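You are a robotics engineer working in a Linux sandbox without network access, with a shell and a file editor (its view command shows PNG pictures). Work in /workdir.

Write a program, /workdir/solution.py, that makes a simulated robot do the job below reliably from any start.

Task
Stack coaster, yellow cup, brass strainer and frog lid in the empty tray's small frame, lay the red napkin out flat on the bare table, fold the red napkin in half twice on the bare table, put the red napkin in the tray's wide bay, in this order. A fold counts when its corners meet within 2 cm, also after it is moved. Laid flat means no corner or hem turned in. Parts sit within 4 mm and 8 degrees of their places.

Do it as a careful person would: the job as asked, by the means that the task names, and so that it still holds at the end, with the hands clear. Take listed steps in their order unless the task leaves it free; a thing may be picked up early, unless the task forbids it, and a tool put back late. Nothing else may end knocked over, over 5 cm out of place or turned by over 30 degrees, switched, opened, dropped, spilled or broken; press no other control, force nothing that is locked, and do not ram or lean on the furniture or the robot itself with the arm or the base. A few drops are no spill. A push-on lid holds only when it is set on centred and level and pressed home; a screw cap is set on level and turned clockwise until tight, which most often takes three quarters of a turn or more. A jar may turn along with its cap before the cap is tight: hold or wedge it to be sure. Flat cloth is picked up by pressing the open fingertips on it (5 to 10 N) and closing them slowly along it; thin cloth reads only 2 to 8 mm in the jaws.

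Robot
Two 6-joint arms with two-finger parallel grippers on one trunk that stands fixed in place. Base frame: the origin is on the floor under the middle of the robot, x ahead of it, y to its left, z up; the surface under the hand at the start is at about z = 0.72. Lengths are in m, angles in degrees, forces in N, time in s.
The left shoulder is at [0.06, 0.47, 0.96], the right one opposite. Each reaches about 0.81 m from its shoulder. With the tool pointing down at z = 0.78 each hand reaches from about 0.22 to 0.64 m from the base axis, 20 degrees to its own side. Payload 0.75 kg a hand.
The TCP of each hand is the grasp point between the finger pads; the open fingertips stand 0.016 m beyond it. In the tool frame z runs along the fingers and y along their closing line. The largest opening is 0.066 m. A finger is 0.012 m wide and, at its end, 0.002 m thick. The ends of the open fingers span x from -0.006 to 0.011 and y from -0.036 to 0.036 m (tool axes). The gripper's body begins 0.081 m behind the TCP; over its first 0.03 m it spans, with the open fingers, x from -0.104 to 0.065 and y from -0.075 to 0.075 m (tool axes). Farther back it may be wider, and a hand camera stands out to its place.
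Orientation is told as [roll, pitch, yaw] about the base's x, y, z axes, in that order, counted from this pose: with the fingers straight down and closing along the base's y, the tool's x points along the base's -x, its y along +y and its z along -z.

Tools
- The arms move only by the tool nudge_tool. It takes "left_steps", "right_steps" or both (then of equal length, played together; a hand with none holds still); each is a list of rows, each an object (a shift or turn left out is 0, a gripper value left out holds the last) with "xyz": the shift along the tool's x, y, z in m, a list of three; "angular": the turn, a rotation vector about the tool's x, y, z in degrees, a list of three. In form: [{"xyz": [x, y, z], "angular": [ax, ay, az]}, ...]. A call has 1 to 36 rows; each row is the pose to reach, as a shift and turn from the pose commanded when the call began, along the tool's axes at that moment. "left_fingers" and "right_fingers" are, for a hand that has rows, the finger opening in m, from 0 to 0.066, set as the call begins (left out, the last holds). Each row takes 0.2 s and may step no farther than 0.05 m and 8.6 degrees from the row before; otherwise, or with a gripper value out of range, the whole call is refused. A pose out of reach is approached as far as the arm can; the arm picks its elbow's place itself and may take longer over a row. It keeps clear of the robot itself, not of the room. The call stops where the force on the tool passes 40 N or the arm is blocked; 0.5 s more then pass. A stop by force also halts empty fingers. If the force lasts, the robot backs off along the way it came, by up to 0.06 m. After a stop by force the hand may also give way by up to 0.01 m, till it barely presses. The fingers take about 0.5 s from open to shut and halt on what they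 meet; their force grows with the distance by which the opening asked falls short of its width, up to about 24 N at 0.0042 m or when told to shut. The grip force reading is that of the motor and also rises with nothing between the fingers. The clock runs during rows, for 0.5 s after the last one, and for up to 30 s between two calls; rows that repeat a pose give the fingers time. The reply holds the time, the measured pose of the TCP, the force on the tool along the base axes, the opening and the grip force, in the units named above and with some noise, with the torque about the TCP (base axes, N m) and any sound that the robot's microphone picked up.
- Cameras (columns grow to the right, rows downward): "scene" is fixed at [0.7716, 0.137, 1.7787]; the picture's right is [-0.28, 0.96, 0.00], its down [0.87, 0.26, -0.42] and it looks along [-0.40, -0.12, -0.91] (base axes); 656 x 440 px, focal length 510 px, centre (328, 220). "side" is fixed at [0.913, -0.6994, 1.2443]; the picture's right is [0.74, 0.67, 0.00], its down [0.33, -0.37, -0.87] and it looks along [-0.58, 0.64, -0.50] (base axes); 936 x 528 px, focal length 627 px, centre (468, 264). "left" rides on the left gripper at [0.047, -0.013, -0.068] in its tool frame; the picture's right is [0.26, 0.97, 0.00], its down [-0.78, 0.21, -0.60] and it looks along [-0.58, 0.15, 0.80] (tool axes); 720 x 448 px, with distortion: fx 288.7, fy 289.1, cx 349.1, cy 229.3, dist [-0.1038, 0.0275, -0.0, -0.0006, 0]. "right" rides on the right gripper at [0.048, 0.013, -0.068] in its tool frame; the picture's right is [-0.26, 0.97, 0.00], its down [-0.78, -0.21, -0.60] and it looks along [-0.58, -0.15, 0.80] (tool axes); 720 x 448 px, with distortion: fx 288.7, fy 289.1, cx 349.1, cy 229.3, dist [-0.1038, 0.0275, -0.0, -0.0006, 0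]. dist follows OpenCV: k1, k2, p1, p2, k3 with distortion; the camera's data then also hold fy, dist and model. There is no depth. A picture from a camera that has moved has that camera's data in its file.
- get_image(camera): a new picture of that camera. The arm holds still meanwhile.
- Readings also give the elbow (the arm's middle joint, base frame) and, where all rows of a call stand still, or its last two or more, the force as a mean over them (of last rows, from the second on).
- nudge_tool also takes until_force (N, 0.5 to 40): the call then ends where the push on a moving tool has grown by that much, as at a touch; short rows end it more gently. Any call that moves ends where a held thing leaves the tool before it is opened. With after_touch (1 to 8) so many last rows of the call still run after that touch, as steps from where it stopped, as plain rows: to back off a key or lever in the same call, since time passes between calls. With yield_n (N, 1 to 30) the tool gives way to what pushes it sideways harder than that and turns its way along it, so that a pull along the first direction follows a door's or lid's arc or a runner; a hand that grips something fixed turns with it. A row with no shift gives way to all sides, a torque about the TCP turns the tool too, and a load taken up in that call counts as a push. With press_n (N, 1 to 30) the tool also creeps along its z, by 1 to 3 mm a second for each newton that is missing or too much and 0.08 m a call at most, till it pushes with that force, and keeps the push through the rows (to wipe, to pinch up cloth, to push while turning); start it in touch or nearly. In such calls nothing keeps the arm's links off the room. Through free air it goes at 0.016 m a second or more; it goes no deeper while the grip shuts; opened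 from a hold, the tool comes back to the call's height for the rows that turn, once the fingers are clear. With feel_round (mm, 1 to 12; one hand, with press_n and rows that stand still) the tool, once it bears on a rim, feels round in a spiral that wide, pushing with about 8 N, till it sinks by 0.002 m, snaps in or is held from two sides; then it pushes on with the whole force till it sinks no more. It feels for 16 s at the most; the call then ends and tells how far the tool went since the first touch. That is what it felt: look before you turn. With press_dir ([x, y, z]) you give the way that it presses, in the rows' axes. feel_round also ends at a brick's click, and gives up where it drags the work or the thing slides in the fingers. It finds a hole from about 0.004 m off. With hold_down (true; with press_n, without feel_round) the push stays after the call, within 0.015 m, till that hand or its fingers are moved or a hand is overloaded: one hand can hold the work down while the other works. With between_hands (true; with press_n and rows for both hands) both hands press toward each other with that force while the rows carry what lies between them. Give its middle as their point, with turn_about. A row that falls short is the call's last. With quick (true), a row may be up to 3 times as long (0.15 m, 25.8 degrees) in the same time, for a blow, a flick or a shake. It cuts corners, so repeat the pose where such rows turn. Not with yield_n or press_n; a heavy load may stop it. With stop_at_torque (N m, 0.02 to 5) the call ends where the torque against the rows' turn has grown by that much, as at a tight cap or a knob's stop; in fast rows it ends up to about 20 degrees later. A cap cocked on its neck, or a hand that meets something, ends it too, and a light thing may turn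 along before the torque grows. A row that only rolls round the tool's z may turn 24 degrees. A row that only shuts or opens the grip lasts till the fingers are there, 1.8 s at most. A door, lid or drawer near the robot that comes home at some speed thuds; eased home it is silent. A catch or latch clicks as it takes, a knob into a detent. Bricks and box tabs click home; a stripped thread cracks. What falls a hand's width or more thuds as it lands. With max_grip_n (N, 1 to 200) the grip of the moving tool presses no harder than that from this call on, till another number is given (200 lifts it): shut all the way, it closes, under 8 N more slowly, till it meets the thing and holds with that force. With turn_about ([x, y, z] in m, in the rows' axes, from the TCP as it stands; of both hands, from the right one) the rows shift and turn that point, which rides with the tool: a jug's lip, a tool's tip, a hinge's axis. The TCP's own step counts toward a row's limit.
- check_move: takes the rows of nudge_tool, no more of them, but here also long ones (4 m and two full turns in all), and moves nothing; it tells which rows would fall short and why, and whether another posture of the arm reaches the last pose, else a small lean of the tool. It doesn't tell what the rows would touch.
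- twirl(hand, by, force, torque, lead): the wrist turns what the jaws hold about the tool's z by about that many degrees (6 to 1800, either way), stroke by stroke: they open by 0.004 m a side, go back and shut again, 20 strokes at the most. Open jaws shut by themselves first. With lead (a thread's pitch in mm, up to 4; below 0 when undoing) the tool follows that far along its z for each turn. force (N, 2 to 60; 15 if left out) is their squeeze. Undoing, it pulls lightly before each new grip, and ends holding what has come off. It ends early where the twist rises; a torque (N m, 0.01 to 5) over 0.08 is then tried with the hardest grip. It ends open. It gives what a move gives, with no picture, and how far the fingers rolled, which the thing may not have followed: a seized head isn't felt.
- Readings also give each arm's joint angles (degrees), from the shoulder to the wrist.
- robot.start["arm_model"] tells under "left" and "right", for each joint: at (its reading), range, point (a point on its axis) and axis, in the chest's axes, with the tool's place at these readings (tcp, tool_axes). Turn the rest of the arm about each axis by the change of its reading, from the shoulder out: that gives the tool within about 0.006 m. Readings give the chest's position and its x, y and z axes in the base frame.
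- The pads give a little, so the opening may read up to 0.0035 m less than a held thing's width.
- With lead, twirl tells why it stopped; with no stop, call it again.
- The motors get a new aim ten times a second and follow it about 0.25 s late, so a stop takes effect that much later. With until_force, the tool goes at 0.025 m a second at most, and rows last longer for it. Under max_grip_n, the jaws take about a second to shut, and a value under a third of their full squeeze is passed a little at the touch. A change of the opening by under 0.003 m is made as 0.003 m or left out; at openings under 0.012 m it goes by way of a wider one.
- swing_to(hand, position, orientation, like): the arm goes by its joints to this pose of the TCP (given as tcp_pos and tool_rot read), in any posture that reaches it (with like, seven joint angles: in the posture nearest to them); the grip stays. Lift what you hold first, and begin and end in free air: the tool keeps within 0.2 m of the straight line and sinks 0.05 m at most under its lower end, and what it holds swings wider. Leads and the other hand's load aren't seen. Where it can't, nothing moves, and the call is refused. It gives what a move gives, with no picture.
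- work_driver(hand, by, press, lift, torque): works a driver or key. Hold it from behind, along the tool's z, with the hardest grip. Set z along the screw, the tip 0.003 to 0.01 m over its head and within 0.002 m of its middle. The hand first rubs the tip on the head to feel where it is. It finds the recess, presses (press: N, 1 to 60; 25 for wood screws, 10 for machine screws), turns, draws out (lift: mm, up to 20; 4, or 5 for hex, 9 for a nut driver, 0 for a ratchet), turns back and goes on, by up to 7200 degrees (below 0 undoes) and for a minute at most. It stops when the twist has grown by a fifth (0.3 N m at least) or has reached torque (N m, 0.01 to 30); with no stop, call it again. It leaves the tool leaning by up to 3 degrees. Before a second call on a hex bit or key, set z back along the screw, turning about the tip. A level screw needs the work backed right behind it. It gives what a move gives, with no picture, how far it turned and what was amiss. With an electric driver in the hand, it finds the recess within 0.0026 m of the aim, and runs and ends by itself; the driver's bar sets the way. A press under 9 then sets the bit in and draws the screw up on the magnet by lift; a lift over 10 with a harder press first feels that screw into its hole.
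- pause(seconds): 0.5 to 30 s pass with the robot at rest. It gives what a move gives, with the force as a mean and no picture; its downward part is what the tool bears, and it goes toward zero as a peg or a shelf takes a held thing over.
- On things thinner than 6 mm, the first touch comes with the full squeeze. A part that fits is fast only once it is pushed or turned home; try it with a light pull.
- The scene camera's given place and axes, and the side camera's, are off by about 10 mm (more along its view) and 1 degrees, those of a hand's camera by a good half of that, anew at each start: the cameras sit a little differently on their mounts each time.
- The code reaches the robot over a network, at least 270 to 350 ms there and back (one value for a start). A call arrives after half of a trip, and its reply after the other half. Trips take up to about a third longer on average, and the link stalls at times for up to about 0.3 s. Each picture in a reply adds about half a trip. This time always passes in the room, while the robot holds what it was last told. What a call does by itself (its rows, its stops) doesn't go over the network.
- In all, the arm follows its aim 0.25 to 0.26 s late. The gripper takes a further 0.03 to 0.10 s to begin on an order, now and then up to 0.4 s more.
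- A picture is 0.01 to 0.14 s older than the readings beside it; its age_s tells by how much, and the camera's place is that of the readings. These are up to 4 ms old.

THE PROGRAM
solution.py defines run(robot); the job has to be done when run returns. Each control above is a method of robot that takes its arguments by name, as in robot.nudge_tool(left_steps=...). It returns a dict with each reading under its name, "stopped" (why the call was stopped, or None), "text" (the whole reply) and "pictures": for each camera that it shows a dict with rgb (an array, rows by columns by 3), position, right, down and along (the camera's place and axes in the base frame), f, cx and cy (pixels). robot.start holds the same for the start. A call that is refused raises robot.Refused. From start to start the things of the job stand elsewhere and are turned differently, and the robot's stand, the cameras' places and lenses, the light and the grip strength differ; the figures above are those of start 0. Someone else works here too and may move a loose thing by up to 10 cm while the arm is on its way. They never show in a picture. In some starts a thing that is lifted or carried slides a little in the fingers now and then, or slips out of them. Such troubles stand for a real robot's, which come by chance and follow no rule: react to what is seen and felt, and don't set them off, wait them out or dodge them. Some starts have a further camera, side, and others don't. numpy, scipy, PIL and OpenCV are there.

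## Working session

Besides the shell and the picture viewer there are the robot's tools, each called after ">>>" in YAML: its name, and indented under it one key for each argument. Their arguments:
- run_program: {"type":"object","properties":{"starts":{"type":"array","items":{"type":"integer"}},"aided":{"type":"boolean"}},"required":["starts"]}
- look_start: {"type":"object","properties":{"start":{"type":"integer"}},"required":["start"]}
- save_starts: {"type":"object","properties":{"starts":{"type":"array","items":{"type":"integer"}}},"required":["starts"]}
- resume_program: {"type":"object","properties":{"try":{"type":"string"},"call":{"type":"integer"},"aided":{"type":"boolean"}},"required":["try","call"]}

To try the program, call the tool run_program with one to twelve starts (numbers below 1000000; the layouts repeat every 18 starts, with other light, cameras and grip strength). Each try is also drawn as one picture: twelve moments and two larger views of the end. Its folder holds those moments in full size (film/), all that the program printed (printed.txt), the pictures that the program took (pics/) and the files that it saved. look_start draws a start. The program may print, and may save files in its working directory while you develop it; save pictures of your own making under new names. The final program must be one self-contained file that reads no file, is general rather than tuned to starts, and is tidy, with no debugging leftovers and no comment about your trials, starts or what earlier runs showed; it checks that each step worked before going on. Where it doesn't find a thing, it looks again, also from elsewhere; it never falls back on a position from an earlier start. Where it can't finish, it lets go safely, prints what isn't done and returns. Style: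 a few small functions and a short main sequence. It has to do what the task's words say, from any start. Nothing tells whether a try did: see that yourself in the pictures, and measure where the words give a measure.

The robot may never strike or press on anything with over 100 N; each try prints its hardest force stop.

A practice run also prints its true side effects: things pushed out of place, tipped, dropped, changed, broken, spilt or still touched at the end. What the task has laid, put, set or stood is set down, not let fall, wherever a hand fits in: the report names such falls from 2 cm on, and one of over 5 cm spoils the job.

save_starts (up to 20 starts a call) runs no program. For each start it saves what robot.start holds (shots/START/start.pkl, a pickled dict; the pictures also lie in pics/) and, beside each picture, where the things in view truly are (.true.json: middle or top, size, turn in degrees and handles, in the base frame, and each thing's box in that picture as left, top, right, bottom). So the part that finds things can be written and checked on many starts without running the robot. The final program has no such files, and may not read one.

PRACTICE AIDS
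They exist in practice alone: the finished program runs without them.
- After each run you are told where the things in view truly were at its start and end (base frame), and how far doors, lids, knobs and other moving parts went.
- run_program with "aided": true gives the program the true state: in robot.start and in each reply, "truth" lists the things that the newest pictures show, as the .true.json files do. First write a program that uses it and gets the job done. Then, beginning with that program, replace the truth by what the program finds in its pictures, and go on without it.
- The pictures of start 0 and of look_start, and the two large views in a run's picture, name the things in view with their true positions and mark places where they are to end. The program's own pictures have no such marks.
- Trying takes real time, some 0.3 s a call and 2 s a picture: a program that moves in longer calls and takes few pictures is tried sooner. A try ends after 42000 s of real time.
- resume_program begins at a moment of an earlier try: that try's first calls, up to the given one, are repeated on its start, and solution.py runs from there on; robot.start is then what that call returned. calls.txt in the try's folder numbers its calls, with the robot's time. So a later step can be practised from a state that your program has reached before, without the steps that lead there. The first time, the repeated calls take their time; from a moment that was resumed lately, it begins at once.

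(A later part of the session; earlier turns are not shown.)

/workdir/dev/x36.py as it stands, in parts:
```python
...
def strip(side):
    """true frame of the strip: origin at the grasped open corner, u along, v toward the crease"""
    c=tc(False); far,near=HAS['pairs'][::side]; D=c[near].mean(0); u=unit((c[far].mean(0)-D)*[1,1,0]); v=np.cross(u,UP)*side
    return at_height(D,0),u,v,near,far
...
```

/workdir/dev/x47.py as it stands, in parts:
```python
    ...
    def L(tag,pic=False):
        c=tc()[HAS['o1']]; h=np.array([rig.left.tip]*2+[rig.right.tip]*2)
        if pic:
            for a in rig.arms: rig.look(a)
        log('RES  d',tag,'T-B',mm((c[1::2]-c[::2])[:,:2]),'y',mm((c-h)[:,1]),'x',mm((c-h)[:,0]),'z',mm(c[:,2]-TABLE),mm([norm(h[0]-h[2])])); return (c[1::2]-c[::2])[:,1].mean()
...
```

```bash
cd /workdir; cat src/g_lay.py; for r in 222_start257 222_start259 222_start263 223_start271 222_start261; do echo == $r; grep 'RES' runs/$r/dev.txt | awk '/RES final/{f=1} /RES laid/{print; f=0} f' | grep -vE 'final|state|pressed' | sed -e 's/RES *//' -e 's/, /,/g' | cut -c1-140 | head -16; done
```

```text
# ---------------------------------------------------------------- laying the napkin out

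def lane(room, x, half):
    """The lowest and highest y along which a thing of this half width can be drawn over bare table toward x."""
    free = [y for y in np.arange(DISH.place[1], TRAY.place[1], .005)
            if room.bare([at_height([x + ahead, y], 0) for ahead in np.arange(0, SIDE, .02)], 0.005)]
    if len(free) * .005 < SIDE:
        raise Trouble("there is no room on the table for the napkin")
    half = min(half, (free[-1] - free[0]) / 2)
    return free[0] + half, free[-1] - half


def lay_site(room):
    """Where the middle of the flat napkin's near hem is to lie."""
    x = max(room.edge + .035, .29)
    return at_height([x, np.clip(0, *lane(room, x, SIDE / 2 + .05))], 0)


def take_wad(rig, arm, wad, yaw):
    """Pinches a wad of the heaped napkin lightly, at about this heading."""
    goal = cheapest(rig, arm, [(abs(turn_) + lean, hand_pose(wad, yaw + turn_, lean))
                               for turn_ in range(-70, 71, 10) for lean in range(0, 41, 5)], .06)
    rig.travel({arm: shifted(goal, UP * .07)}, grip=.06, max_grip_n=12)
    if rig.room.top_near(wad, 0) > TABLE and not still_there(DISH, rig.look(arm)):
        return False
    rig.lower({arm: goal}, hover=.035, within=.002)
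    rig.press(arm, 6, 3)
    rig.press(arm, 6, 1, grip=0)
    return arm.width > .001


def draw_out(rig, heap, site):
    """Draws the heap low out of the dish and round a bend, hand after hand, so that two corners trail flat."""
    yaw = DISH.yaw + 90
    wad = at_height(heap + toward(yaw - 10) * .043, .075)
    bend = at_height([site[0] + .075, min(TRAY.place[1] - .225, DISH.place[1] + .39)], .065)
    way = [(wad, yaw), *zip(np.linspace(wad + toward(yaw) * P.get('knee', .13), bend - [0, .04, 0], 6), np.linspace(yaw, 88, 6)),
           (bend + [.025, -.01, 0], 70), (bend + [.095, 0, -.015], 50)]
    for arm, about in ((rig.right, 0), (rig.left, -180)):
        part = list(takewhile(lambda station: norm((station[0] - arm.shoulder)[:2]) < .7, way))
        if len(part) < 2 or not take_wad(rig, arm, at_height(part[0][0], .008), part[0][1] + about):
            return
        twist, way = heading(arm.pose[:3, 1]) - 90 - part[0][1], way[len(part) - 1:]
        part.append((at_height(part[-1][0], .015), part[-1][1]))
        rig.steer(*[{arm: hand_pose(tip, yaw + twist, 10)} for tip, yaw in part], speed=0.1, free=False)
        let_go(rig, [arm])
        park(rig)


def lies_flat(room, outline):
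    """Whether the napkin lies square to the robot on the bare table, stretched out and with four sharp corners."""
    corners = outline.corners()
    sides, diagonals = (norm(corners - np.roll(corners, step, 0)) for step in (1, 2))
    return (sides.min() > .235 and diagonals.min() > .338 and outline.area > .062
            and room.bare(.92 * corners + .08 * outline.middle, 0)
            and abs(heading(corners[2:].sum(0) - corners[:2].sum(0))) < 12
            and all(outline.tip_near(corner, .012, span=16, widest=145) for corner in corners))


def handy(rig, arm, tip, inward, margin=.012, cost=110):
    """Whether a hand can pinch a corner there."""
    return rig.room.bare([tip], margin) and stance(rig, arm, tip, inward)[0] < cost


def fetch(rig, arm, tip, inward):
    """Draws a corner over the bare table into the reach of the hand that is to pinch it."""
    point, shifts = tip + toward(inward) * .035, [toward(way) * by for way in range(0, 360, 20) for by in np.arange(.04, .21, .02)]
    for shift in sorted(shifts, key=lambda shift: norm(tip + shift - arm.shoulder) + 2 * norm(shift)):
        if handy(rig, arm, tip + shift, inward, .02, 100):
            bare = [place for place in np.linspace(point, point + toward(inward) * .1, 6) if rig.room.bare([place], .025)]
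            return bare and tow(rig, bare[0], shift)


def best_pair(rig, outline, tried, slant):
    """A corner for each hand: best both ends of a straight hem, and not at places that have been tried.

    The hem that trailed out of the dish is the one without twists. slant tells how it was last left.
    """
    def cost(pair):
        chord = pair[1].tip - pair[0].tip
        first, last = (np.argmin(norm(outline.rim - corner.tip)) for corner in pair)
        rim = np.roll(outline.rim, -first, 0)[:(last - first) % len(outline.rim) + 1]
        bulge, askew = np.abs(np.cross(rim - rim[0], unit(chord))).max(), wrap(heading(chord) + 90)
        return (bulge + max(.17 - norm(chord), 0) / 2 + np.interp(askew, [-180, -105, 0, 105, 180], [.3, 0, 0, .005, .3])
                + sum(max(angle - 98, 0) / 600 - .02 * handy(rig, arm, tip, inward) for arm, (tip, inward, angle) in zip(rig.arms, pair))
                + abs(askew - slant) / 700
                + sum(.03 for tips in tried if norm(tips - [corner.tip for corner in pair]).max() < .045))

    pairs = [pair for pair in permutations(outline.tips(widest=140), 2) if norm(pair[0].tip - pair[1].tip) > .1]
    if not pairs:
        raise Trouble("cannot see two corners of the napkin")
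    return min(pairs, key=cost)


def straighten(rig, corner):
    """Pulls the hem straight between the right hand and its other corner, and returns that as it then lies."""
    chord, arm = rig.right.tip - corner.tip, rig.right
    if norm(chord) > .23:
        return corner
    way, yaw = heading(chord) + np.clip(wrap(-40 - heading(chord)), -25, 25), heading(arm.pose[:3, 1]) - 90
    rig.steer(lifted(now([arm]), .04), *[
        {arm: hand_pose(at_height(corner.tip + toward(way) * away, height), yaw + share * wrap(way + 135 - yaw), 10)}
        for away, height, share in ((.205, .1, .6), (.235, .08, 1), (.24, .04, 1))], speed=0.1, free=False)
    corner = Outline(rig.look(), corner.tip, .18).tip_near(corner.tip + toward(way - 90) * .04, .1, widest=125)
    DBG('pulled', corner, way)
    return corner


def spread(rig, site, half):
    """Lifts the napkin by the two held corners, twice half apart, and lays it down from its far hem to the site."""
    def hem(ahead, height, lean=10):
        return {arm: hand_pose(site + [ahead, half * side, height + arm.floor], -45 * side, lean)
                for arm, side in zip(rig.arms, (1, -1))}

    far = min(.345, .675 - site[0])
    rig.steer(lifted(now(rig.arms), .04), speed=0.08)
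    rig.steer(hem(.08, .15), hem(.2, .31, 35), hem(far, .30, 55), give=(0.003, 15, 20, 15), free=False)
    rig.steer(hem(far - .005, .245, 55), hem(.205, .21, 35), hem(.125, .16, 20), hem(.055, .08), hem(.012, .025),
              give=(0.002, 15, 20, 15), speed=0.1, free=False)
    rig.steer(hem(.002, .006), speed=0.06, free=False)


def lay_by(rig, pair, site):
    """Lays the napkin out by two corners. False if it did not come to that."""
    DBG('hem', dict(zip(rig.arms, pair)))
    for arm, (tip, inward, _), least in zip(rig.arms, pair, (rig.room.edge + .02, 0)):
        if not handy(rig, arm, np.maximum(tip, [least, -1, 0]), inward):
            fetch(rig, arm, tip, inward)
            return False
    other = pinch_corner(rig, rig.right, pair[1]) and straighten(rig, pair[0])
    if not (other and has_cloth(rig.right) and pinch_corner(rig, rig.left, other)):
        return False
    sharp = max(other.angle, pair[1].angle) < 110
    spread(rig, site, HOLD if sharp else np.clip(norm(rig.left.tip - rig.right.tip) / 2, .085, HOLD))
    rig.steer({rig.left: shifted(tilted(rig.left.pose, 135, P.get('back', 25)), -UP * .003)}, speed=0.06, free=False)
    DBG('release', rig.left)
    return True


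def lay_out(rig):
    """Lays the napkin out flat on the bare table."""
    tried, slant = [], 0
    for attempt in range(P.get('lay', 14)):
        outline, site = overview(rig), lay_site(rig.room)
        if lies_flat(rig.room, outline):
            return
        with suppress(Trouble):
            if norm((outline.middle - DISH.place)[:2]) < .12:
                slant = 60
                draw_out(rig, overview(rig, .02).middle, site)
            else:
                pair = best_pair(rig, outline, tried, slant)
                tried.append(np.array([corner.tip for corner in pair]))
                slant *= not lay_by(rig, pair, site)
        let_go(rig, rig.arms)
    raise Trouble("the napkin does not lie flat")
== 222_start257
overview 0.0204 [158,159] -8 0.81 [129,145,149,135] (0.31,0.766)
overview 0.0198 [155,157] -8 0.81 [129,143,151,128] (0.31,0.766)
heap [[126,131,1],[22,40,1],[161,-81,1],[203,120,1]] (0.35,0.775)
overview 0.0237 [188,196] -45 0.64 [94,193,180,152] (0.35,0.775)
hem [(1,4),(2,2)] [[126,135],[22,44],[161,-77],[203,124]]
close r (2,[2,-3,2],117,111,88)
sweep True r 0.0012 hd-243 t10>117 [2,-4,-2] [[3,1,-1]]
pulled -40 (1,[3,-1,2],-5,89) [254,44] [[126,135],[7,41],[205,-114],[228,96]]
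straight ([-15,-3],9,-5,89) [254] 0.0012
close l (1,[2,0,2],-5,-3,85)
sweep True l 0.002 hd-5 t30>-5 [1,0,1] [[20,2,-18]]
spread [246. 252.  91. 100.] [ 45. 341.] [6,18,1,9] (0.44,0.753) 0.121 [0.0016,0.0]
release hd-46 t15>137 [3] [21,4,-17] [236. 244.  91. 100.] [ 45. 332.]
overview 0.0312 [168,327] -20 0.57 [339,9,295,114] (0.45,0.753)
hem [(2,57),(1,9)] [[229,95],[-19,125],[239,139],[327,117]]
tow [304,144] [7,-39] [[521,121],[277,97],[525,166],[616,142]]
== 222_start259
overview 0.0198 [156,158] -37 0.81 [129,141,135,130] (0.31,0.766)
overview 0.0193 [154,156] -37 0.8 [126,139,132,130] (0.31,0.766)
heap [[192,86,1],[69,-50,1],[196,-115,1],[214,68,1]] (0.36,0.756)
overview 0.0245 [164,219] -23 0.68 [58,203,156,206] (0.36,0.756)
hem [(1,17),(2,4)] [[192,84],[69,-52],[196,-117],[214,66]]
close r (2,[-2,-3,2],112,115,89)
sweep True r 0.0018 hd-248 t10>112 [-2,-2,-1] [[8,-3,-2]]
pulled -40 (1,[-21,10,2],24,101) [177,120] [[192,85],[85,-121],[237,-205],[255,9]]
straight ([9,-68],33,24,101) [177] 0.0018
close l (1,[-24,11,2],24,21,106)
sweep True l 0.0037 hd-6 t45>-6 [1,-4,2] [[9,-13,5]]
spread [231. 218. 262. 152.] [319. 293.] [1,7,17,20] (0.73,0.747) 0.121 [0.0044,0.0013]
release hd-46 t12>144 [22] [-1,-12,8] [230. 213. 261. 154.] [318. 292.]
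overview 0.0585 [241,266] 9 0.91 [255,229,258,197] (0.81,0.739)
hem [(1,16),(2,5)] [[219,108],[-40,92],[-6,-121],[246,-44]]
close r (2,[0,0,-3],61,57,81)
== 222_start263
overview 0.0206 [156,164] -21 0.81 [129,150,142,133] (0.31,0.766)
overview 0.02 [155,158] -26 0.81 [127,149,139,131] (0.31,0.766)
heap [[209,149,1],[53,-11,1],[161,-94,1],[232,69,5]] (0.39,0.764)
overview 0.0273 [158,241] -27 0.71 [36,213,134,243] (0.39,0.764)
hem [(1,2),(2,3)] [[209,147],[53,-13],[161,-96],[232,67]]
close r (2,[0,-3,2],106,103,89)
sweep True r 0.0015 hd-254 t35>106 [2,-1,-2] [[3,-3,-10]]
pulled -40 (1,[1,0,2],33,90) [207,87] [[201,119],[52,-82],[234,-173],[277,27]]
straight ([-1,-71],27,33,90) [207] 0.0011
close l (1,[-3,0,2],33,31,86)
sweep True l 0.0022 hd33 t35>33 [-1,1,1] [[19,2,-14]]
spread [254. 252. 262. 231.] [352. 355.] [1,30,22,3] (0.83,0.752) 0.121 [0.0022,0.0011]
release hd-45 t16>139 [16] [17,7,-20] [245. 241. 262. 235.] [354. 342.]
overview 0.0662 [264,270] 3 0.93 [259,250,267,244] (0.9,0.739)
laid [1,2,3,0] [269,259,271,235] [369,363] [12,8,3,1] (0.9,0.739)
== 223_start271
overview 0.0207 [157,160] 9 0.83 [135,148,147,135] (0.31,0.766)
overview 0.02 [154,158] 10 0.83 [130,146,150,129] (0.31,0.766)
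heap [[89,142,3],[4,-4,1],[149,-101,1],[241,107,6]] (0.46,0.754)
overview 0.0332 [174,226] -31 0.84 [111,206,170,222] (0.46,0.754)
hem [(1,4),(2,4)] [[89,141],[4,-5],[149,-102],[241,106]]
close r (2,[1,0,2],106,104,93)
sweep True r 0.0014 hd-254 t10>106 [2,-6,-1] [[4,1,0]]
pulled -40 (1,[3,-1,2],5,91) [250,21] [[106,148],[-14,-15],[186,-161],[286,77]]
straight ([-19,-11],15,5,91) [250] 0.0014
close l (1,[1,-1,2],5,3,87)
sweep True l 0.0024 hd5 t30>5 [0,-2,-2] [[18,-1,-9]]
spread [259. 258. 172. 191.] [ 19. 310.] [16,9,1,4] (0.4,0.779) 0.121 [0.0022,0.0]
release hd-45 t15>136 [0] [20,0,-6] [257. 257. 169. 187.] [ 18. 306.]
overview 0.0263 [180,249] 15 0.59 [246,76,220,176] (0.4,0.778)
hem [(0,14),(1,9)] [[239,196],[1,145],[243,177],[274,11]]
tow [323,128] [-10,-59] [[503,182],[280,64],[505,187],[572,22]]
== 222_start261
overview 0.02 [153,159] -10 0.82 [131,142,142,129] (0.32,0.766)
overview 0.0195 [151,157] -10 0.82 [130,140,139,129] (0.32,0.766)
heap [[81,144,4],[3,-7,1],[198,-96,1],[208,64,2]] (0.46,0.754)
overview 0.0318 [209,212] -26 0.72 [116,172,209,216] (0.46,0.754)
hem [(1,2),(2,5)] [[81,143],[3,-8],[198,-97],[208,63]]
tow [327,-103] [-7,39] [[374,39],[280,-66],[485,-207],[499,-46]]
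overview 0.0336 [203,245] -38 0.68 [137,149,241,173] (0.48,0.754)
hem [(1,4),(2,4)] [[83,148],[-11,43],[194,-98],[208,63]]
close r (2,[-5,-1,2],114,110,92)
sweep True r 0.0017 hd-246 t10>114 [3,2,-3] [[9,-4,-11]]
straight ([0,0],9,9,93) [251] 0.0017
close l (1,[-2,1,2],9,7,85)
sweep True l 0.002 hd9 t25>9 [-2,0,-2] [[17,3,-15]]
spread [259. 262. 258. 263.] [384. 352.] [6,23,18,26] (0.91,0.746) 0.121 [0.002,0.0017]
release hd-45 t13>139 [16] [19,5,-16] [252. 257. 258. 262.] [383. 343.]
overview 0.0694 [271,281] 4 0.91 [264,258,259,259] (0.95,0.746)
```

```bash
cd /workdir; cat > tmp/st7.py <<'E'
import re,glob,sys
rows=[]
for d in sorted(glob.glob('runs/2*')):
    n=int(d[5:8])
    if n<int(sys.argv[1]): continue
    try: L=[l[3:].strip().replace(', ',',') for l in open(d+'/dev.txt') if l.startswith('RES')]
    except: continue
    P=eval(L[0][2:]) if L and L[0].startswith('P ') else {}
    i=[k for k,l in enumerate(L) if l.startswith('spread')]
    if not i: continue
    i=i[0]; last=lambda p:[l for l in L[:i] if re.match(p,l)][-1]
    r,l,cr,cl=last(r'sweep \w+ r').split(),last(r'sweep \w+ l').split(),last('close r').split()[2],last('close l').split()[2]
    pr=last('pressed r').split()[2:]
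    nsp=sum(l.startswith('spread') for l in L); laid=[l for l in L if l.startswith('laid')]
    e=eval(r[-1]); e=e[0] if e else [0,0,0]
    rows.append((sum(x*x for x in e),f"{n}_{d[14:]:3} L{int(d[14:])%18:<2} {P.get('br',.017)} {cr:26} pr{pr[0]:10} w{float(r[3])*1e4:.0f} {r[5].split('>')[0]} {r[-1]:14} | l {cl[1]} {l[-1]:14} {L[i].split()[-1]:16} {nsp} {laid[0].split()[2] if laid else '-'}"))
for _,r in sorted(rows): print(r)
E
python3 tmp/st7.py 217
```

```text
222_257 L5  0.017 (2,[2,-3,2],117,111,88)    pr[2,4,1]    w12 t10 [[3,1,-1]]     | l 1 [[20,2,-18]]   [0.0016,0.0]     3 -
223_271 L1  0.017 (2,[1,0,2],106,104,93)     pr[5,4,0]    w14 t10 [[4,1,0]]      | l 1 [[18,-1,-9]]   [0.0022,0.0]     2 [274,267,263,270]
219_226 L10 0.017 (2,[1,0,2],122,113,66)     pr[1,3,2]    w16 t10 [[5,2,-1]]     | l 1 [[21,0,-9]]    [0.0021,0.0016]  1 [257,269,259,270]
217_189 L9  0.018 (2,[-4,1,2],65,61,85)      pr[1,2,0]    w17 t0 [[6,-3,0]]     | l 1 [[16,-6,-9]]   [0.0017,0.0015]  1 [266,253,272,271]
219_216 L0  0.017 (2,[-2,0,2],85,89,91)      pr[3,1,2]    w15 t10 [[7,-1,-2]]    | l 1 [[16,-8,-12]]  [0.0016,0.0014]  1 [267,268,273,276]
218_203 L5  0.017 (2,[1,-2,2],99,100,91)     pr[2,1,2]    w14 t10 [[8,1,-1]]     | l 1 [[17,-1,-7]]   [0.002,0.0014]   1 [263,264,270,274]
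222_252 L0  0.017 (2,[-2,-2,2],95,92,89)     pr[2,2,1]    w17 t10 [[8,-3,-1]]    | l 1 [[16,-5,-13]]  [0.002,0.0013]   1 [267,266,273,275]
222_259 L7  0.017 (2,[-2,-3,2],112,115,89)   pr[1,3,1]    w18 t10 [[8,-3,-2]]    | l 1 [[9,-13,5]]    [0.0044,0.0013]  4 -
223_268 L16 0.017 (2,[-1,-1,2],101,102,91)   pr[2,2,1]    w17 t10 [[8,-3,-2]]    | l 1 [[17,1,-17]]   [0.0017,0.0013]  1 [270,268,273,271]
218_204 L6  0.017 (2,[-1,-2,2],106,104,89)   pr[2,-1,1]   w15 t10 [[9,-1,-1]]    | l 1 [[18,2,-6]]    [0.0018,0.0015]  1 [266,264,270,267]
219_232 L16 0.017 (2,[-2,-3,2],101,96,91)    pr[0,2,0]    w15 t10 [[5,-3,-7]]    | l 1 [[19,-6,-11]]  [0.0015,0.0015]  1 [272,268,272,271]
219_225 L9  0.017 (2,[-2,-2,2],106,105,88)   pr[1,3,1]    w15 t10 [[9,-2,-1]]    | l 1 [[16,-8,-8]]   [0.0021,0.0013]  1 [267,267,271,275]
222_253 L1  0.017 (2,[1,-1,2],97,100,90)     pr[0,3,0]    w14 t10 [[9,1,-2]]     | l 1 [[19,-8,-14]]  [0.0022,0.0011]  1 [269,265,276,274]
222_258 L6  0.017 (2,[0,-1,2],83,88,89)      pr[3,0,2]    w15 t10 [[9,1,-3]]     | l 1 [[20,-2,-13]]  [0.0023,0.0013]  1 [270,269,271,270]
222_255 L3  0.017 (2,[1,-3,2],106,100,90)    pr[4,1,-1]   w14 t35 [[4,0,-9]]     | l 1 [[19,-6,-18]]  [0.0017,0.0014]  1 [273,261,272,270]
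221_242 L8  0.017 (2,[0,-1,2],113,116,91)    pr[2,1,2]    w18 t10 [[6,1,-8]]     | l 1 [[19,-5,-5]]   [0.0018,0.0014]  1 [266,267,271,277]
223_270 L0  0.017 (2,[-1,-2,2],95,92,91)     pr[2,1,1]    w16 t10 [[6,-2,-8]]    | l 1 [[16,-1,-4]]   [0.0018,0.0016]  1 [267,269,271,272]
218_198 L0  0.017 (2,[-2,-1,2],87,87,92)     pr[2,1,1]    w15 t10 [[10,-1,-2]]   | l 1 [[16,-5,-13]]  [0.0019,0.0011]  1 [271,270,272,272]
221_239 L5  0.017 (2,[2,-1,2],97,102,91)     pr[1,3,2]    w16 t10 [[10,1,-2]]    | l 1 [[18,-4,-16]]  [0.0018,0.0013]  1 [269,271,266,272]
221_245 L11 0.017 (2,[-4,-5,2],117,107,89)   pr[1,-1,1]   w13 t35 [[3,-4,-9]]    | l 1 [[13,2,-21]]   [0.0019,0.0013]  1 [244,256,271,266]
217_188 L8  0.018 (2,[3,1,2],97,100,89)      pr[3,-1,2]   w15 t10 [[10,2,-2]]    | l 1 [[19,-5,-17]]  [0.0017,0.0015]  1 [270,271,264,274]
217_190 L10 0.018 (2,[3,-2,2],112,111,89)    pr[2,1,1]    w15 t10 [[2,2,-10]]    | l 1 [[22,-7,-9]]   [0.0021,0.0015]  1 [266,268,269,273]
219_223 L7  0.017 (2,[-2,-3,2],122,118,88)   pr[1,7,1]    w15 t10 [[8,-3,-6]]    | l 1 [[18,5,-12]]   [0.0019,0.0015]  1 [271,264,249,254]
222_256 L4  0.017 (2,[0,-1,2],128,131,90)    pr[0,1,2]    w16 t10 [[10,0,-3]]    | l 1 [[16,-8,-5]]   [0.0021,0.0016]  1 [266,266,260,275]
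221_237 L3  0.017 (2,[0,-2,2],112,110,93)    pr[2,2,1]    w14 t35 [[3,1,-10]]    | l 1 [[17,3,-16]]   [0.002,0.0014]   1 [265,261,268,274]
218_215 L17 0.017 (2,[-2,-2,2],101,95,90)    pr[2,1,3]    w16 t10 [[10,-2,-3]]   | l 1 [[16,-8,-11]]  [0.0018,0.0013]  1 [267,269,269,270]
223_275 L5  0.017 (2,[2,-3,2],104,106,90)    pr[2,5,1]    w16 t15 [[10,3,-2]]    | l 1 [[21,-5,-15]]  [0.0016,0.0012]  1 [269,261,264,270]
219_217 L1  0.017 (2,[1,-1,2],87,85,90)      pr[0,0,1]    w16 t10 [[4,1,-10]]    | l 1 [[20,3,-14]]   [0.0018,0.0015]  1 [269,263,274,271]
223_274 L4  0.017 (2,[0,0,2],108,106,90)     pr[0,2,1]    w17 t10 [[4,1,-10]]    | l 1 [[19,-9,-13]]  [0.0017,0.0017]  1 [268,271,273,276]
222_263 L11 0.017 (2,[0,-3,2],106,103,89)    pr[1,3,1]    w15 t35 [[3,-3,-10]]   | l 1 [[19,2,-14]]   [0.0022,0.0011]  1 [269,259,271,235]
222_262 L10 0.017 (2,[1,0,2],99,102,86)      pr[2,2,3]    w16 t10 [[10,2,-4]]    | l 1 [[17,-9,-6]]   [0.0018,0.0014]  1 [270,270,259,275]
223_273 L3  0.017 (2,[2,-4,2],101,101,90)    pr[2,2,1]    w14 t25 [[5,1,-10]]    | l 1 [[19,-3,-20]]  [0.0021,0.0014]  1 [271,265,272,272]
217_194 L14 0.015 (2,[-2,-2,2],112,112,91)   pr[1,2,0]    w12 t30 [[5,-2,-10]]   | l 1 [[15,0,-3]]    [0.0018,0.0012]  1 [266,261,271,270]
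218_214 L16 0.017 (2,[-2,-4,2],125,125,90)   pr[0,-1,1]   w17 t10 [[4,-4,-10]]   | l 1 [[19,-3,-16]]  [0.0017,0.0013]  1 [270,266,274,270]
223_269 L17 0.017 (2,[-4,0,2],83,84,91)      pr[1,1,0]    w16 t10 [[3,-2,-11]]   | l 1 [[13,-7,-14]]  [0.0016,0.0014]  1 [269,262,272,271]
217_191 L11 0.015 (2,[-2,-2,2],108,106,91)   pr[3,2,0]    w13 t35 [[4,-2,-11]]   | l 1 [[18,2,-13]]   [0.002,0.0013]   1 [267,263,269,269]
221_240 L6  0.017 (2,[1,-3,2],101,92,91)     pr[0,0,1]    w22 t10 [[8,0,-9]]     | l 1 [[19,-7,-10]]  [0.0018,0.002]   1 [270,262,265,269]
221_238 L4  0.017 (2,[1,-1,2],103,96,92)     pr[1,0,1]    w19 t10 [[8,1,-9]]     | l 1 [[19,-9,-14]]  [0.0017,0.0019]  1 [269,269,268,275]
222_260 L8  0.017 (2,[1,0,2],106,108,90)     pr[1,0,2]    w15 t10 [[7,1,-10]]    | l 1 [[11,-2,-23]]  [0.0019,0.0015]  1 [273,266,272,272]
218_200 L2  0.017 (2,[-1,-1,2],111,108,90)   pr[2,1,0]    w15 t40 [[12,1,-3]]    | l 1 [[19,5,-12]]   [0.0019,0.0015]  1 [267,263,270,268]
221_235 L1  0.017 (2,[3,0,2],97,99,90)       pr[1,2,2]    w15 t10 [[5,3,-11]]    | l 1 [[20,0,-19]]   [0.0022,0.0015]  1 [272,266,275,272]
221_243 L9  0.017 (2,[-3,-1,2],85,83,89)     pr[2,0,1]    w17 t10 [[8,-4,-9]]    | l 1 [[20,-1,-5]]   [0.0019,0.0017]  1 [253,266,269,272]
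217_186 L6  0.015 (2,[0,-2,2],95,98,89)      pr[-1,-1,1]  w14 t10 [[5,-4,-11]]   | l 1 [[15,0,-1]]    [0.0019,0.0014]  1 [266,265,271,273]
217_196 L16 0.018 (2,[-4,-3,2],107,104,91)   pr[1,1,1]    w14 t10 [[4,-5,-11]]   | l 1 [[13,2,-18]]   [0.0017,0.0014]  2 [274,266,248,253]
218_209 L11 0.017 (2,[-2,-1,2],116,122,92)   pr[2,-1,1]   w17 t40 [[5,-1,-12]]   | l 1 [[18,0,-14]]   [0.002,0.0014]   1 [271,265,268,272]
223_272 L2  0.017 (2,[-2,-2,2],109,108,90)   pr[1,-1,0]   w16 t45 [[13,1,-3]]    | l 1 [[17,-3,-17]]  [0.0016,0.0016]  1 [273,263,264,263]
221_248 L14 0.017 (2,[0,-2,2],106,102,88)    pr[2,1,0]    w13 t30 [[6,0,-12]]    | l 1 [[16,0,-7]]    [0.0021,0.0011]  1 [268,259,255,260]
223_264 L12 0.017 (2,[-5,-4,2],108,106,89)   pr[4,1,3]    w17 t35 [[12,-3,-7]]   | l 1 [[16,-5,-15]]  [0.002,0.0017]   1 [271,262,276,270]
217_193 L13 0.018 (2,[-2,-1,1],102,102,55)   pr[3,3,2]    w18 t15 [[14,-1,-4]]   | l 1 [[18,3,-16]]   [0.0018,0.0015]  1 [267,261,264,278]
222_261 L9  0.017 (2,[-5,-1,2],114,110,92)   pr[1,-1,3]   w17 t10 [[9,-4,-11]]   | l 1 [[17,3,-15]]   [0.002,0.0017]   1 [269,266,263,263]
223_266 L14 0.017 (2,[1,-2,2],95,100,90)     pr[2,1,1]    w20 t20 [[7,0,-13]]    | l 1 [[15,-2,-17]]  [0.002,0.0012]   1 [274,266,271,270]
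218_201 L3  0.017 (2,[0,-1,2],108,107,92)    pr[2,2,1]    w18 t35 [[14,0,-10]]   | l 1 [[16,3,-6]]    [0.0018,0.0018]  2 [268,253,259,265]
223_265 L13 0.017 (2,[-2,-3,2],112,108,91)   pr[2,0,2]    w18 t45 [[13,-3,-12]]  | l 1 [[18,4,-16]]   [0.0017,0.0017]  1 [272,261,271,268]
219_228 L12 0.017 (2,[-6,0,2],105,97,73)     pr[4,0,1]    w20 t40 [[16,-4,-8]]   | l 1 [[19,-2,-15]]  [0.0018,0.002]   1 -
218_212 L14 0.017 (1,[1,-2,2],30,31,85)      pr[1,1,1]    w18 t20 [[18,4,-10]]   | l 0 [[-2,-1,-18]]  [0.0017,0.0018]  1 [263,254,271,272]
218_210 L12 0.017 (2,[-4,-1,2],99,96,89)     pr[2,0,2]    w21 t30 [[16,-6,-13]]  | l 1 [[16,-4,-18]]  [0.0017,0.0021]  1 [274,258,269,272]
217_195 L15 0.018 (2,[-2,-1,2],104,104,90)   pr[3,1,0]    w20 t30 [[14,1,-17]]   | l 1 [[22,-6,-11]]  [0.0018,0.0018]  1 [266,265,266,268]
223_267 L15 0.017 (2,[0,-1,2],93,93,91)      pr[1,1,0]    w20 t30 [[14,1,-18]]   | l 1 [[17,8,-9]]    [0.0023,0.002]   1 [264,259,267,272]
217_187 L7  0.015 (1,[-41,-31,2],24,22,129)  pr[3,-2,2]   w18 t10 [[-42,9,6]]    | l 0 [[5,0,-22]]    [0.0014,0.0018]  6 -
```

```bash
cd /workdir; cat tmp/mm2.py; python3 tmp/crop.py '222_256 222_262 222_261 223_272 223_275 221_248' 'grips:0:right:-1 grips:0:right:0' 4 '(60,0,660,330)'
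```

```text
import sys,json,glob,re
from PIL import Image,ImageDraw
import numpy as np
# mm2.py cols 'RUN:call[@x,y,z,r]' ... : pictures by call number of dev.txt
cols=int(sys.argv[1]); T=sys.argv[2:]; w=1500//cols; h=w*448//720; W=Image.new('RGB',(w*cols,h*((len(T)+cols-1)//cols))); at=None
for i,t in enumerate(T):
    n,*a=t.split('@')
    if ':' in n: run,n=n.split(':'); d='runs/'+run.replace('_','_start')
    L=[l.split()[0][1:] for l in open(d+'/dev.txt') if re.match(r'#\d+ pic',l)]; F=sorted([f for f in glob.glob(d+'/pics/*.png') if '/000_' not in f],key=lambda f:int(f.split('/')[-1].split('_')[0]))[-len(L):]
    f=F[L.index(n)]; m=Image.open(f).convert('RGB')
    if a: at=eval(a[0])
    if at and ('side' in f or 'scene' in f):
        c=json.load(open(f[:-4]+'.json')); p=np.array(at[:3])-c['position']; u=c['cx']+c['f']*(p@c['right'])/(p@c['along']); v=c['cy']+c['f']*(p@c['down'])/(p@c['along']); r=(at[3] if len(at)>3 else .17)*c['f']/(p@c['along'])
        m=m.crop((int(u-r),int(v-r*.62),int(u+r),int(v+r*.62)))
    m=Image.fromarray(((np.asarray(m.resize((w,h),Image.LANCZOS))/255.)**.9*255).astype('uint8')); ImageDraw.Draw(m).text((3,3),run+':'+n,fill=(0,255,0)); W.paste(m,(i%cols*w,i//cols*h))
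W.save('tmp/v.png')
```

View /workdir/tmp/v.png

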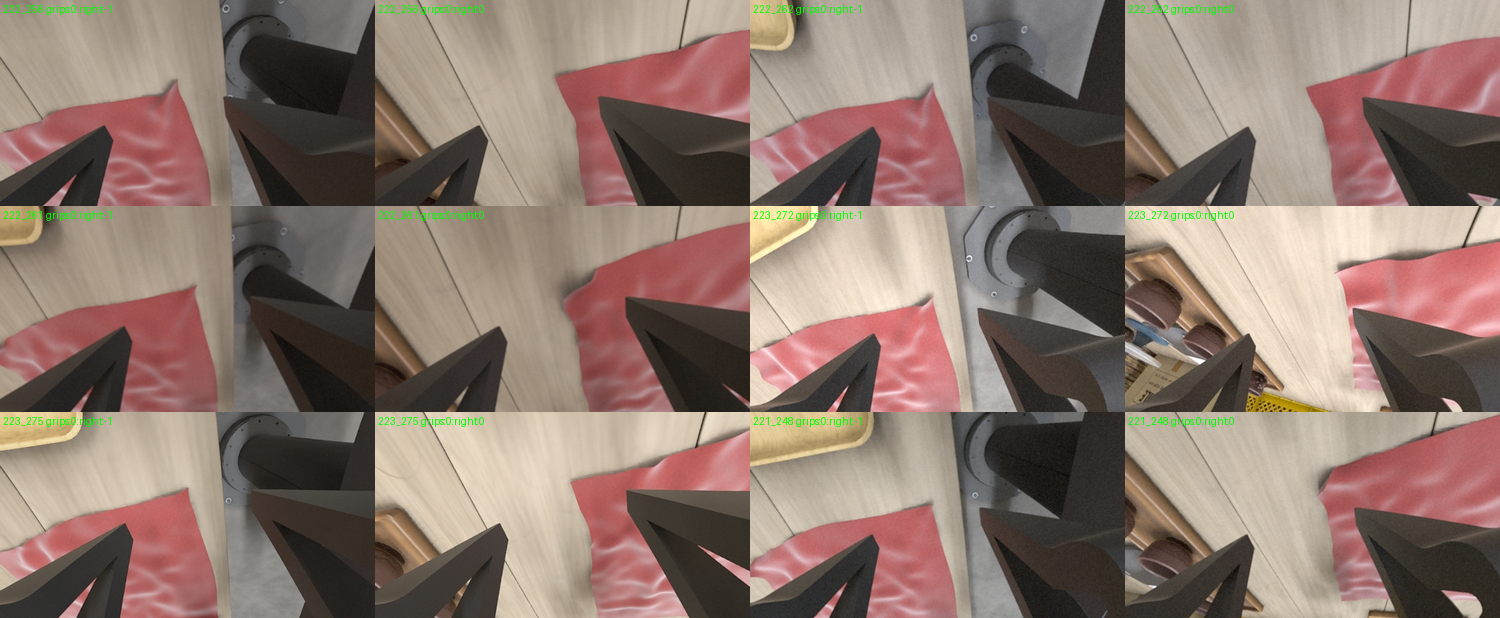

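```bash
cd /workdir; for r in 222_start253 223_start266 223_start265 222_start255 222_start263 223_start270; do echo == $r; grep 'RES' runs/$r/dev.txt | awk '/RES F1/{f=1} /RES taken/{print; exit} f' | grep -E 'sight|slide|taken|pinched|crease' | sed -e 's/RES *//' -e 's/, /,/g' -e 's/\[(.*//' | cut -c1-130; done; grep -A3 'Trouble' runs/223_start275/dev.txt | head; grep 'RES' runs/223_start275/dev.txt | tail -8 | cut -c1-220;  grep 'RES' runs/222_start261/dev.txt | grep -E 'far|off' | head -8| cut -c1-160
```

```text
== 222_start253
crease [-19,125]
pinched 0.0022 hd-92 t22>-76 [-2,118,9] moved [[-4,5,0],[-2,3,0]] 
sight ([-6,-10],[[11,4,7],[4,8,1]])
slide hd-8 t56>129 [60,72,-17] [-7,112,16] [[-2,10,7],[-8,13,1]]
slide hd-3 t54>130 [59,71,-15] [28,111,7] [[-1,15,7],[-10,19,2]]
slide hd-2 t52>127 [60,66,-19] [28,111,27] [[-13,20,17],[-22,26,9]]
slide hd-1 t45>96 [70,44,-28] [29,23,13] [[8,-4,39],[17,3,13]]
taken True [0.0019,0.0022] [[-23,6,-37],[-24,-6,-10]] [33,23,104,35]
sight ([-14,-28],[[2,6,1],[-7,0,3]])
sight ([-7,1],[[6,6,1],[-4,0,3]])
sight ([0,1],[[5,4,1],[-4,-1,3]])
crease [-4,138]
pinched 0.0024 hd83 t22>68 [29,129,8] moved [[-4,9,0],[-4,10,0],[-4,11,0],[-4,12,0]] 
sight ([-13,7],[[26,7,0],[16,2,1],[5,1,1],[13,8,8]])
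slide hd17 t64>-128 [70,78,-6] [-10,100,16] [[24,10,0],[15,5,1],[4,6,1],[11,12,7]]
slide hd18 t65>-128 [71,77,0] [33,102,7] [[24,12,1],[15,7,1],[4,8,1],[12,15,8]]
slide hd19 t65>-128 [72,76,-4] [34,103,27] [[23,13,1],[13,8,1],[1,9,1],[10,14,8]]
slide hd-7 t53>-103 [72,52,-18] [37,28,13] [[29,3,1],[27,-5,15],[16,-5,27],[33,1,36]]
taken True [0.0022,0.0024] [[-26,24,-1],[-35,4,-12],[-32,5,-28],[-25,-13,-16]] [43,29,93,41]
crease [-4,134]
pinched 0.0022 hd77 t22>61 [28,125,11] moved [[5,4,0],[6,3,0],[5,1,0],[3,3,-1]] 
sight ([-6,0],[[29,6,1],[19,0,1],[8,-1,1],[14,5,8]])
slide hd9 t54>-119 [67,63,-8] [-8,103,16] [[27,7,0],[18,1,1],[6,2,1],[12,8,8]]
slide hd9 t54>-119 [68,60,-5] [34,107,7] [[26,8,0],[18,2,1],[5,2,1],[12,8,8]]
slide hd11 t54>-120 [69,61,-6] [34,107,27] [[17,18,1],[9,11,2],[-4,11,3],[3,17,9]]
slide hd-13 t50>-90 [80,37,-30] [34,27,15] [[39,-2,8],[35,-8,20],[20,-6,25],[30,1,35]]
taken True [0.0027,0.0022] [[-27,0,13],[-35,-4,3],[-35,1,-13],[-27,-13,-10]] [40,27,98,41]
== 223_start266
crease [-25,124]
pinched 0.0044 hd-92 t21>-76 [-4,120,7] moved [[-6,10,1],[-3,6,0]] 
sight ([-7,-6],[[11,2,13],[3,1,1]])
slide hd-4 t53>127 [63,66,-10] [-6,102,17] [[6,4,12],[-3,3,1]]
slide hd-2 t54>129 [63,69,-6] [29,103,6] [[7,10,11],[-4,11,1]]
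slide hd-2 t52>127 [63,65,-10] [27,103,24] [[-10,8,26],[-26,26,6]]
slide hd-2 t45>96 [70,41,-17] [30,24,16] [[6,-4,50],[11,0,20]]
taken True [0.002,0.0022] [[-22,9,-45],[-27,-9,-17]] [33,24,102,35]
sight ([-10,-51],[[2,7,1],[-3,-1,5]])
sight ([-16,3],[[3,7,1],[-4,0,3]])
sight False
crease [-7,129]
pinched 0.0032 hd-265 t22>77 [25,118,4] moved [[-1,3,0],[-1,2,0],[-1,3,0],[-2,4,-1]] 
sight ([-6,-6],[[20,8,1],[12,0,3],[2,5,1],[7,8,6]])
slide hd51 t60>-90 [98,48,-19] [-10,107,17] [[19,7,1],[12,-1,3],[2,4,1],[6,7,5]]
slide hd51 t60>-91 [99,45,-15] [33,107,6] [[19,8,1],[12,-1,3],[2,4,1],[6,8,5]]
slide hd51 t59>-90 [102,45,-17] [33,107,28] [[18,11,1],[10,3,3],[-1,8,1],[5,11,4]]
slide hd6 t57>-91 [84,47,-30] [35,28,17] [[29,-3,9],[26,-8,23],[15,-5,27],[27,-1,36]]
taken True [0.0028,0.0028] [[-30,13,-4],[-34,2,-15],[-31,4,-24],[-28,-9,-17]] [40,28,96,41]
== 223_start265
crease [-20,125]
pinched 0.002 hd-86 t22>-71 [-5,117,10] moved [[-5,5,1],[-3,3,0]] 
sight ([-16,-5],[[15,0,6],[5,1,1]])
slide hd-35 t55>112 [75,53,3] [-9,100,17] [[12,1,7],[3,2,1]]
slide hd-35 t55>112 [75,51,7] [27,104,5] [[11,2,6],[2,4,1]]
slide hd-35 t55>112 [76,51,5] [28,101,26] [[-8,11,4],[-19,12,1]]
slide hd4 t46>101 [61,43,-10] [32,23,21] [[29,-4,27],[20,-8,29]]
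taken True [0.002,0.0018] [[-27,1,-5],[-27,-4,-15]] [35,23,99,35]
sight ([-63,-15],[[24,12,4],[17,7,14]])
sight ([14,3],[[10,9,4],[3,4,14]])
sight False
crease [-6,132]
pinched 0.0013 hd87 t22>71 [29,126,9] moved [[-1,3,0],[-1,5,-1],[-6,8,0],[-15,17,-8]] 
sight ([-7,-5],[[10,6,2],[-1,2,8],[16,0,5],[13,6,6]])
slide hd43 t60>-98 [97,51,-30] [-6,110,23] [[10,6,2],[0,2,8],[16,0,5],[13,6,6]]
slide hd43 t60>-98 [101,48,-29] [32,113,7] [[10,6,2],[0,2,8],[16,0,5],[13,6,6]]
slide hd44 t59>-98 [103,48,-31] [34,113,28] [[10,6,1],[-1,2,5],[1,18,6],[-8,28,11]]
slide hd-3 t57>-99 [86,49,-44] [36,28,16] [[10,6,1],[1,1,9],[7,19,7],[19,-8,18]]
taken True [0.002,0.0013] [[-20,36,-15],[-23,35,-27],[-9,30,-20],[-36,3,-19]] [41,27,103,41]
crease [5,134]
pinched 0.0022 hd86 t22>70 [38,127,11] moved [[1,3,0],[1,3,-2],[2,-1,0],[-1,7,3]] 
sight ([-9,4],[[14,2,1],[2,-1,2],[8,3,4],[14,1,5]])
slide hd23 t59>-100 [95,51,-44] [-8,100,20] [[7,10,1],[-5,7,2],[3,10,4],[7,8,5]]
slide hd23 t59>-100 [99,48,-43] [34,102,4] [[7,11,1],[-6,8,3],[2,11,4],[6,9,5]]
slide hd23 t58>-99 [100,48,-45] [34,100,30] [[-7,21,2],[-19,19,5],[-11,20,6],[-5,18,4]]
slide hd-4 t57>-100 [86,49,-47] [37,31,15] [[18,-7,23],[7,-8,33],[16,-4,30],[20,-5,28]]
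taken True [0.0025,0.0022] [[-36,4,-23],[-35,1,-38],[-33,0,-30],[-34,-3,-25]] [43,31,92,41]
== 222_start255
crease [-26,122]
pinched 0.0017 hd-89 t22>-72 [-10,113,4] moved [[-4,5,1],[-3,4,0]] 
sight ([-11,-10],[[18,3,9],[4,10,1]])
slide hd-3 t54>132 [56,74,-4] [-7,104,16] [[11,3,7],[-2,7,1]]
slide hd0 t54>133 [56,74,-1] [28,103,7] [[10,7,6],[-3,10,2]]
slide hd1 t52>130 [57,70,-5] [29,102,27] [[-1,5,29],[-13,10,33]]
slide hd1 t45>98 [64,46,-13] [28,23,14] [[17,-5,35],[6,-5,30]]
taken True [0.0017,0.002] [[-25,7,-26],[-25,-8,-29]] [32,23,100,35]
sight ([-29,-35],[[-2,13,1],[-4,1,5]])
sight ([-12,4],[[0,13,1],[-4,2,5]])
sight ([0,1],[[1,12,1],[-4,1,5]])
crease [-2,134]
pinched 0.0027 hd90 t22>74 [32,124,5] moved [[-1,4,0],[-1,5,1],[-3,6,1],[-12,26,1]] 
sight ([-14,3],[[12,8,1],[5,2,6],[5,16,2],[5,26,10]])
slide hd21 t55>-110 [74,57,-15] [-8,103,18] [[10,10,1],[3,3,5],[3,17,2],[3,30,11]]
slide hd21 t55>-110 [75,55,-11] [34,105,6] [[9,10,1],[3,3,5],[2,18,2],[3,31,11]]
slide hd23 t55>-110 [76,56,-13] [34,102,29] [[6,15,1],[-1,8,4],[-2,22,2],[-5,30,11]]
slide hd-1 t49>-98 [71,46,-22] [37,29,16] [[22,2,13],[26,-9,32],[24,-1,34],[16,14,46]]
taken True [0.0027,0.002] [[-27,15,-12],[-34,0,-23],[-28,-1,-24],[-13,-5,-36]] [43,30,91,41]
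== 222_start263
crease [-30,132]
pinched 0.0019 hd-85 t23>-68 [-17,120,12] moved [[-1,0,0],[5,-5,0]] 
sight ([-13,-4],[[10,0,8],[5,1,1]])
slide hd-34 t55>113 [73,55,6] [-9,110,18] [[5,0,8],[0,0,1]]
slide hd-26 t55>123 [64,64,16] [23,103,7] [[3,0,8],[-2,1,1]]
slide hd-30 t55>119 [69,58,9] [24,103,27] [[-23,19,24],[-32,23,21]]
slide hd5 t45>103 [59,47,-6] [37,27,20] [[16,-5,50],[5,-6,49]]
taken True [0.0019,0.0019] [[-27,4,-40],[-28,-4,-46]] [40,27,98,35]
sight ([-8,-38],[[-2,2,1],[-11,-4,1]])
sight ([-14,2],[[1,3,2],[-9,-2,1]])
sight False
crease [-8,143]
pinched 0.0022 hd90 t23>74 [22,129,7] moved [[-2,2,0],[-3,3,0],[-4,3,0],[-6,9,2]] 
sight ([-17,10],[[14,2,1],[2,-3,1],[3,2,2],[4,-1,7]])
slide hd44 t56>-95 [90,50,-26] [-9,100,15] [[12,3,1],[0,-2,1],[0,4,2],[2,0,8]]
slide hd44 t56>-95 [92,48,-24] [32,103,7] [[11,3,1],[-1,-1,1],[0,5,2],[1,0,8]]
slide hd45 t55>-94 [94,47,-25] [34,102,29] [[5,11,1],[-7,7,1],[-7,14,1],[-5,11,7]]
slide hd0 t54>-96 [78,51,-41] [36,28,15] [[25,-10,19],[13,-12,21],[14,-9,25],[20,-10,33]]
taken True [0.0022,0.0022] [[-36,7,-16],[-39,10,-28],[-35,7,-28],[-36,-2,-27]] [42,28,91,41]
crease [-16,136]
pinched 0.0019 hd82 t28>69 [11,126,11] moved [[-1,-1,0],[0,-1,0],[-1,-2,0],[-20,17,-4]] 
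sight ([-23,-3],[[28,0,1],[16,-2,1],[17,0,2],[0,22,5]])
slide hd14 t64>-130 [61,85,-24] [-6,105,24] [[28,0,1],[16,-2,1],[15,-1,1],[-5,26,5]]
slide hd16 t65>-129 [64,82,-21] [32,106,6] [[28,0,1],[16,-2,1],[14,-1,1],[-7,28,4]]
slide hd16 t65>-130 [63,82,-23] [36,109,26] [[28,0,1],[15,-2,1],[9,4,1],[-10,26,8]]
slide hd-9 t53>-105 [68,59,-39] [35,28,15] [[28,0,1],[16,-2,1],[21,-13,12],[8,14,41]]
taken True [0.0019,0.0019] [[-28,26,0],[-29,32,-9],[-38,16,-15],[-10,-1,-39]] [41,28,101,41]
== 223_start270
crease [-19,128]
pinched 0.0018 hd-92 t23>-75 [-5,117,12] moved [[-3,3,0],[-2,2,-1]] 
sight ([-6,-9],[[13,1,9],[4,4,4]])
slide hd-23 t58>121 [71,64,-10] [-8,107,17] [[6,2,8],[-3,3,4]]
slide hd-23 t58>121 [72,63,-6] [27,107,7] [[5,4,9],[-3,4,5]]
slide hd-24 t58>121 [72,63,-9] [28,106,28] [[-3,7,6],[-11,7,2]]
slide hd-2 t45>95 [74,39,-23] [29,23,15] [[21,-4,38],[17,-7,34]]
taken True [0.0016,0.0018] [[-24,7,-25],[-27,0,-26]] [33,23,103,35]
sight ([-33,-41],[[5,16,5],[5,4,9]])
sight ([-12,8],[[3,13,5],[0,2,10]])
sight False
crease [-3,130]
pinched 0.0023 hd-267 t21>76 [30,116,9] moved [[0,-1,0],[0,0,0],[0,0,0],[-2,4,1]] 
sight ([-9,-7],[[11,8,1],[9,-1,2],[3,4,2],[8,3,6]])
slide hd27 t65>-118 [77,69,-8] [-9,107,17] [[9,10,1],[7,1,2],[1,6,2],[6,5,5]]
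slide hd27 t65>-118 [77,67,-1] [35,106,6] [[9,10,1],[7,1,2],[1,6,2],[7,4,6]]
slide hd28 t65>-118 [78,68,-4] [33,107,26] [[7,20,1],[4,10,1],[-2,14,2],[10,4,10]]
slide hd3 t53>-94 [79,44,-21] [35,32,13] [[29,-4,15],[27,-12,17],[23,-11,19],[27,-9,24]]
taken True [0.0025,0.0023] [[-34,5,-9],[-43,0,-14],[-42,0,-18],[-38,-11,-17]] [41,32,91,41]
RES fold_again Trouble no clear way for the arms
RES Trouble no clear way for the arms
#288 pic {'camera': 'side'}
RES  slide hd-27 t58>117 [72, 59, -7] [-8, 91, 17] [[3, 10, 5], [0, 13, 6]]
RES  slide hd-28 t60>119 [72, 62, -2] [28, 89, 8] [[0, 9, 4], [-2, 13, 6]]
RES  slide hd-28 t58>117 [74, 58, -6] [28, 88, 26] [[-4, 6, 26], [-6, 12, 32]]
RES  slide hd-6 t45>90 [77, 33, -23] [29, 23, 15] [[16, -3, 39], [14, 1, 38]]
RES  taken True [0.0016, 0.0018] [[-23, 5, -30], [-20, 2, -30]] [32, 23, 84, 35]
RES  STRAIN 9.4 ['hd-37 t42>-36', 'hd0 t44>76']
RES fold_again Trouble no clear way for the arms
RES Trouble no clear way for the arms
RES  far [434, 60] c [[-30, 14, 9], [-26, 10, 18], [-241, 9, 97], [-252, 8, 91]] tips [[-230, 116, 75], [-228, 32, 71]] ['hd-38 t40>-40', 'hd1 t44>76'] [0.0017,
RES  far [430, 38] c [[-7, 9, 9], [-3, 5, 18], [-74, 7, 101], [-86, 7, 98]] tips [[-56, 110, 92], [-66, 28, 72]] ['hd6 t32>-34', 'hd0 t28>69'] [0.0017, 0.0017]
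RES  far [430, 38] c [[-7, 9, 9], [-3, 5, 19], [-47, 5, 57], [-59, 4, 59]] tips [[-24, 116, 38], [-46, 23, 26]] ['hd43 t32>-35', 'hd0 t17>55'] [0.0014, 0.0017]
RES  far [430, 38] c [[-10, 7, 7], [-6, 3, 16], [-44, 6, 44], [-49, 4, 50]] tips [[-20, 117, 19], [-44, 24, 13]] ['hd49 t30>-36', 'hd-0 t15>49'] [0.0014, 0.0017
RES  off [427, 27] [[-3, -2, 6], [3, 2, 14], [1, -48, 37], [10, -60, 37]] tip [-1, -43, 16]
RES  off [428, 29] [[-3, -3, 2], [3, 3, 7], [7, 2, 32], [6, -13, 47]] tip [-3, -1, 19]
```

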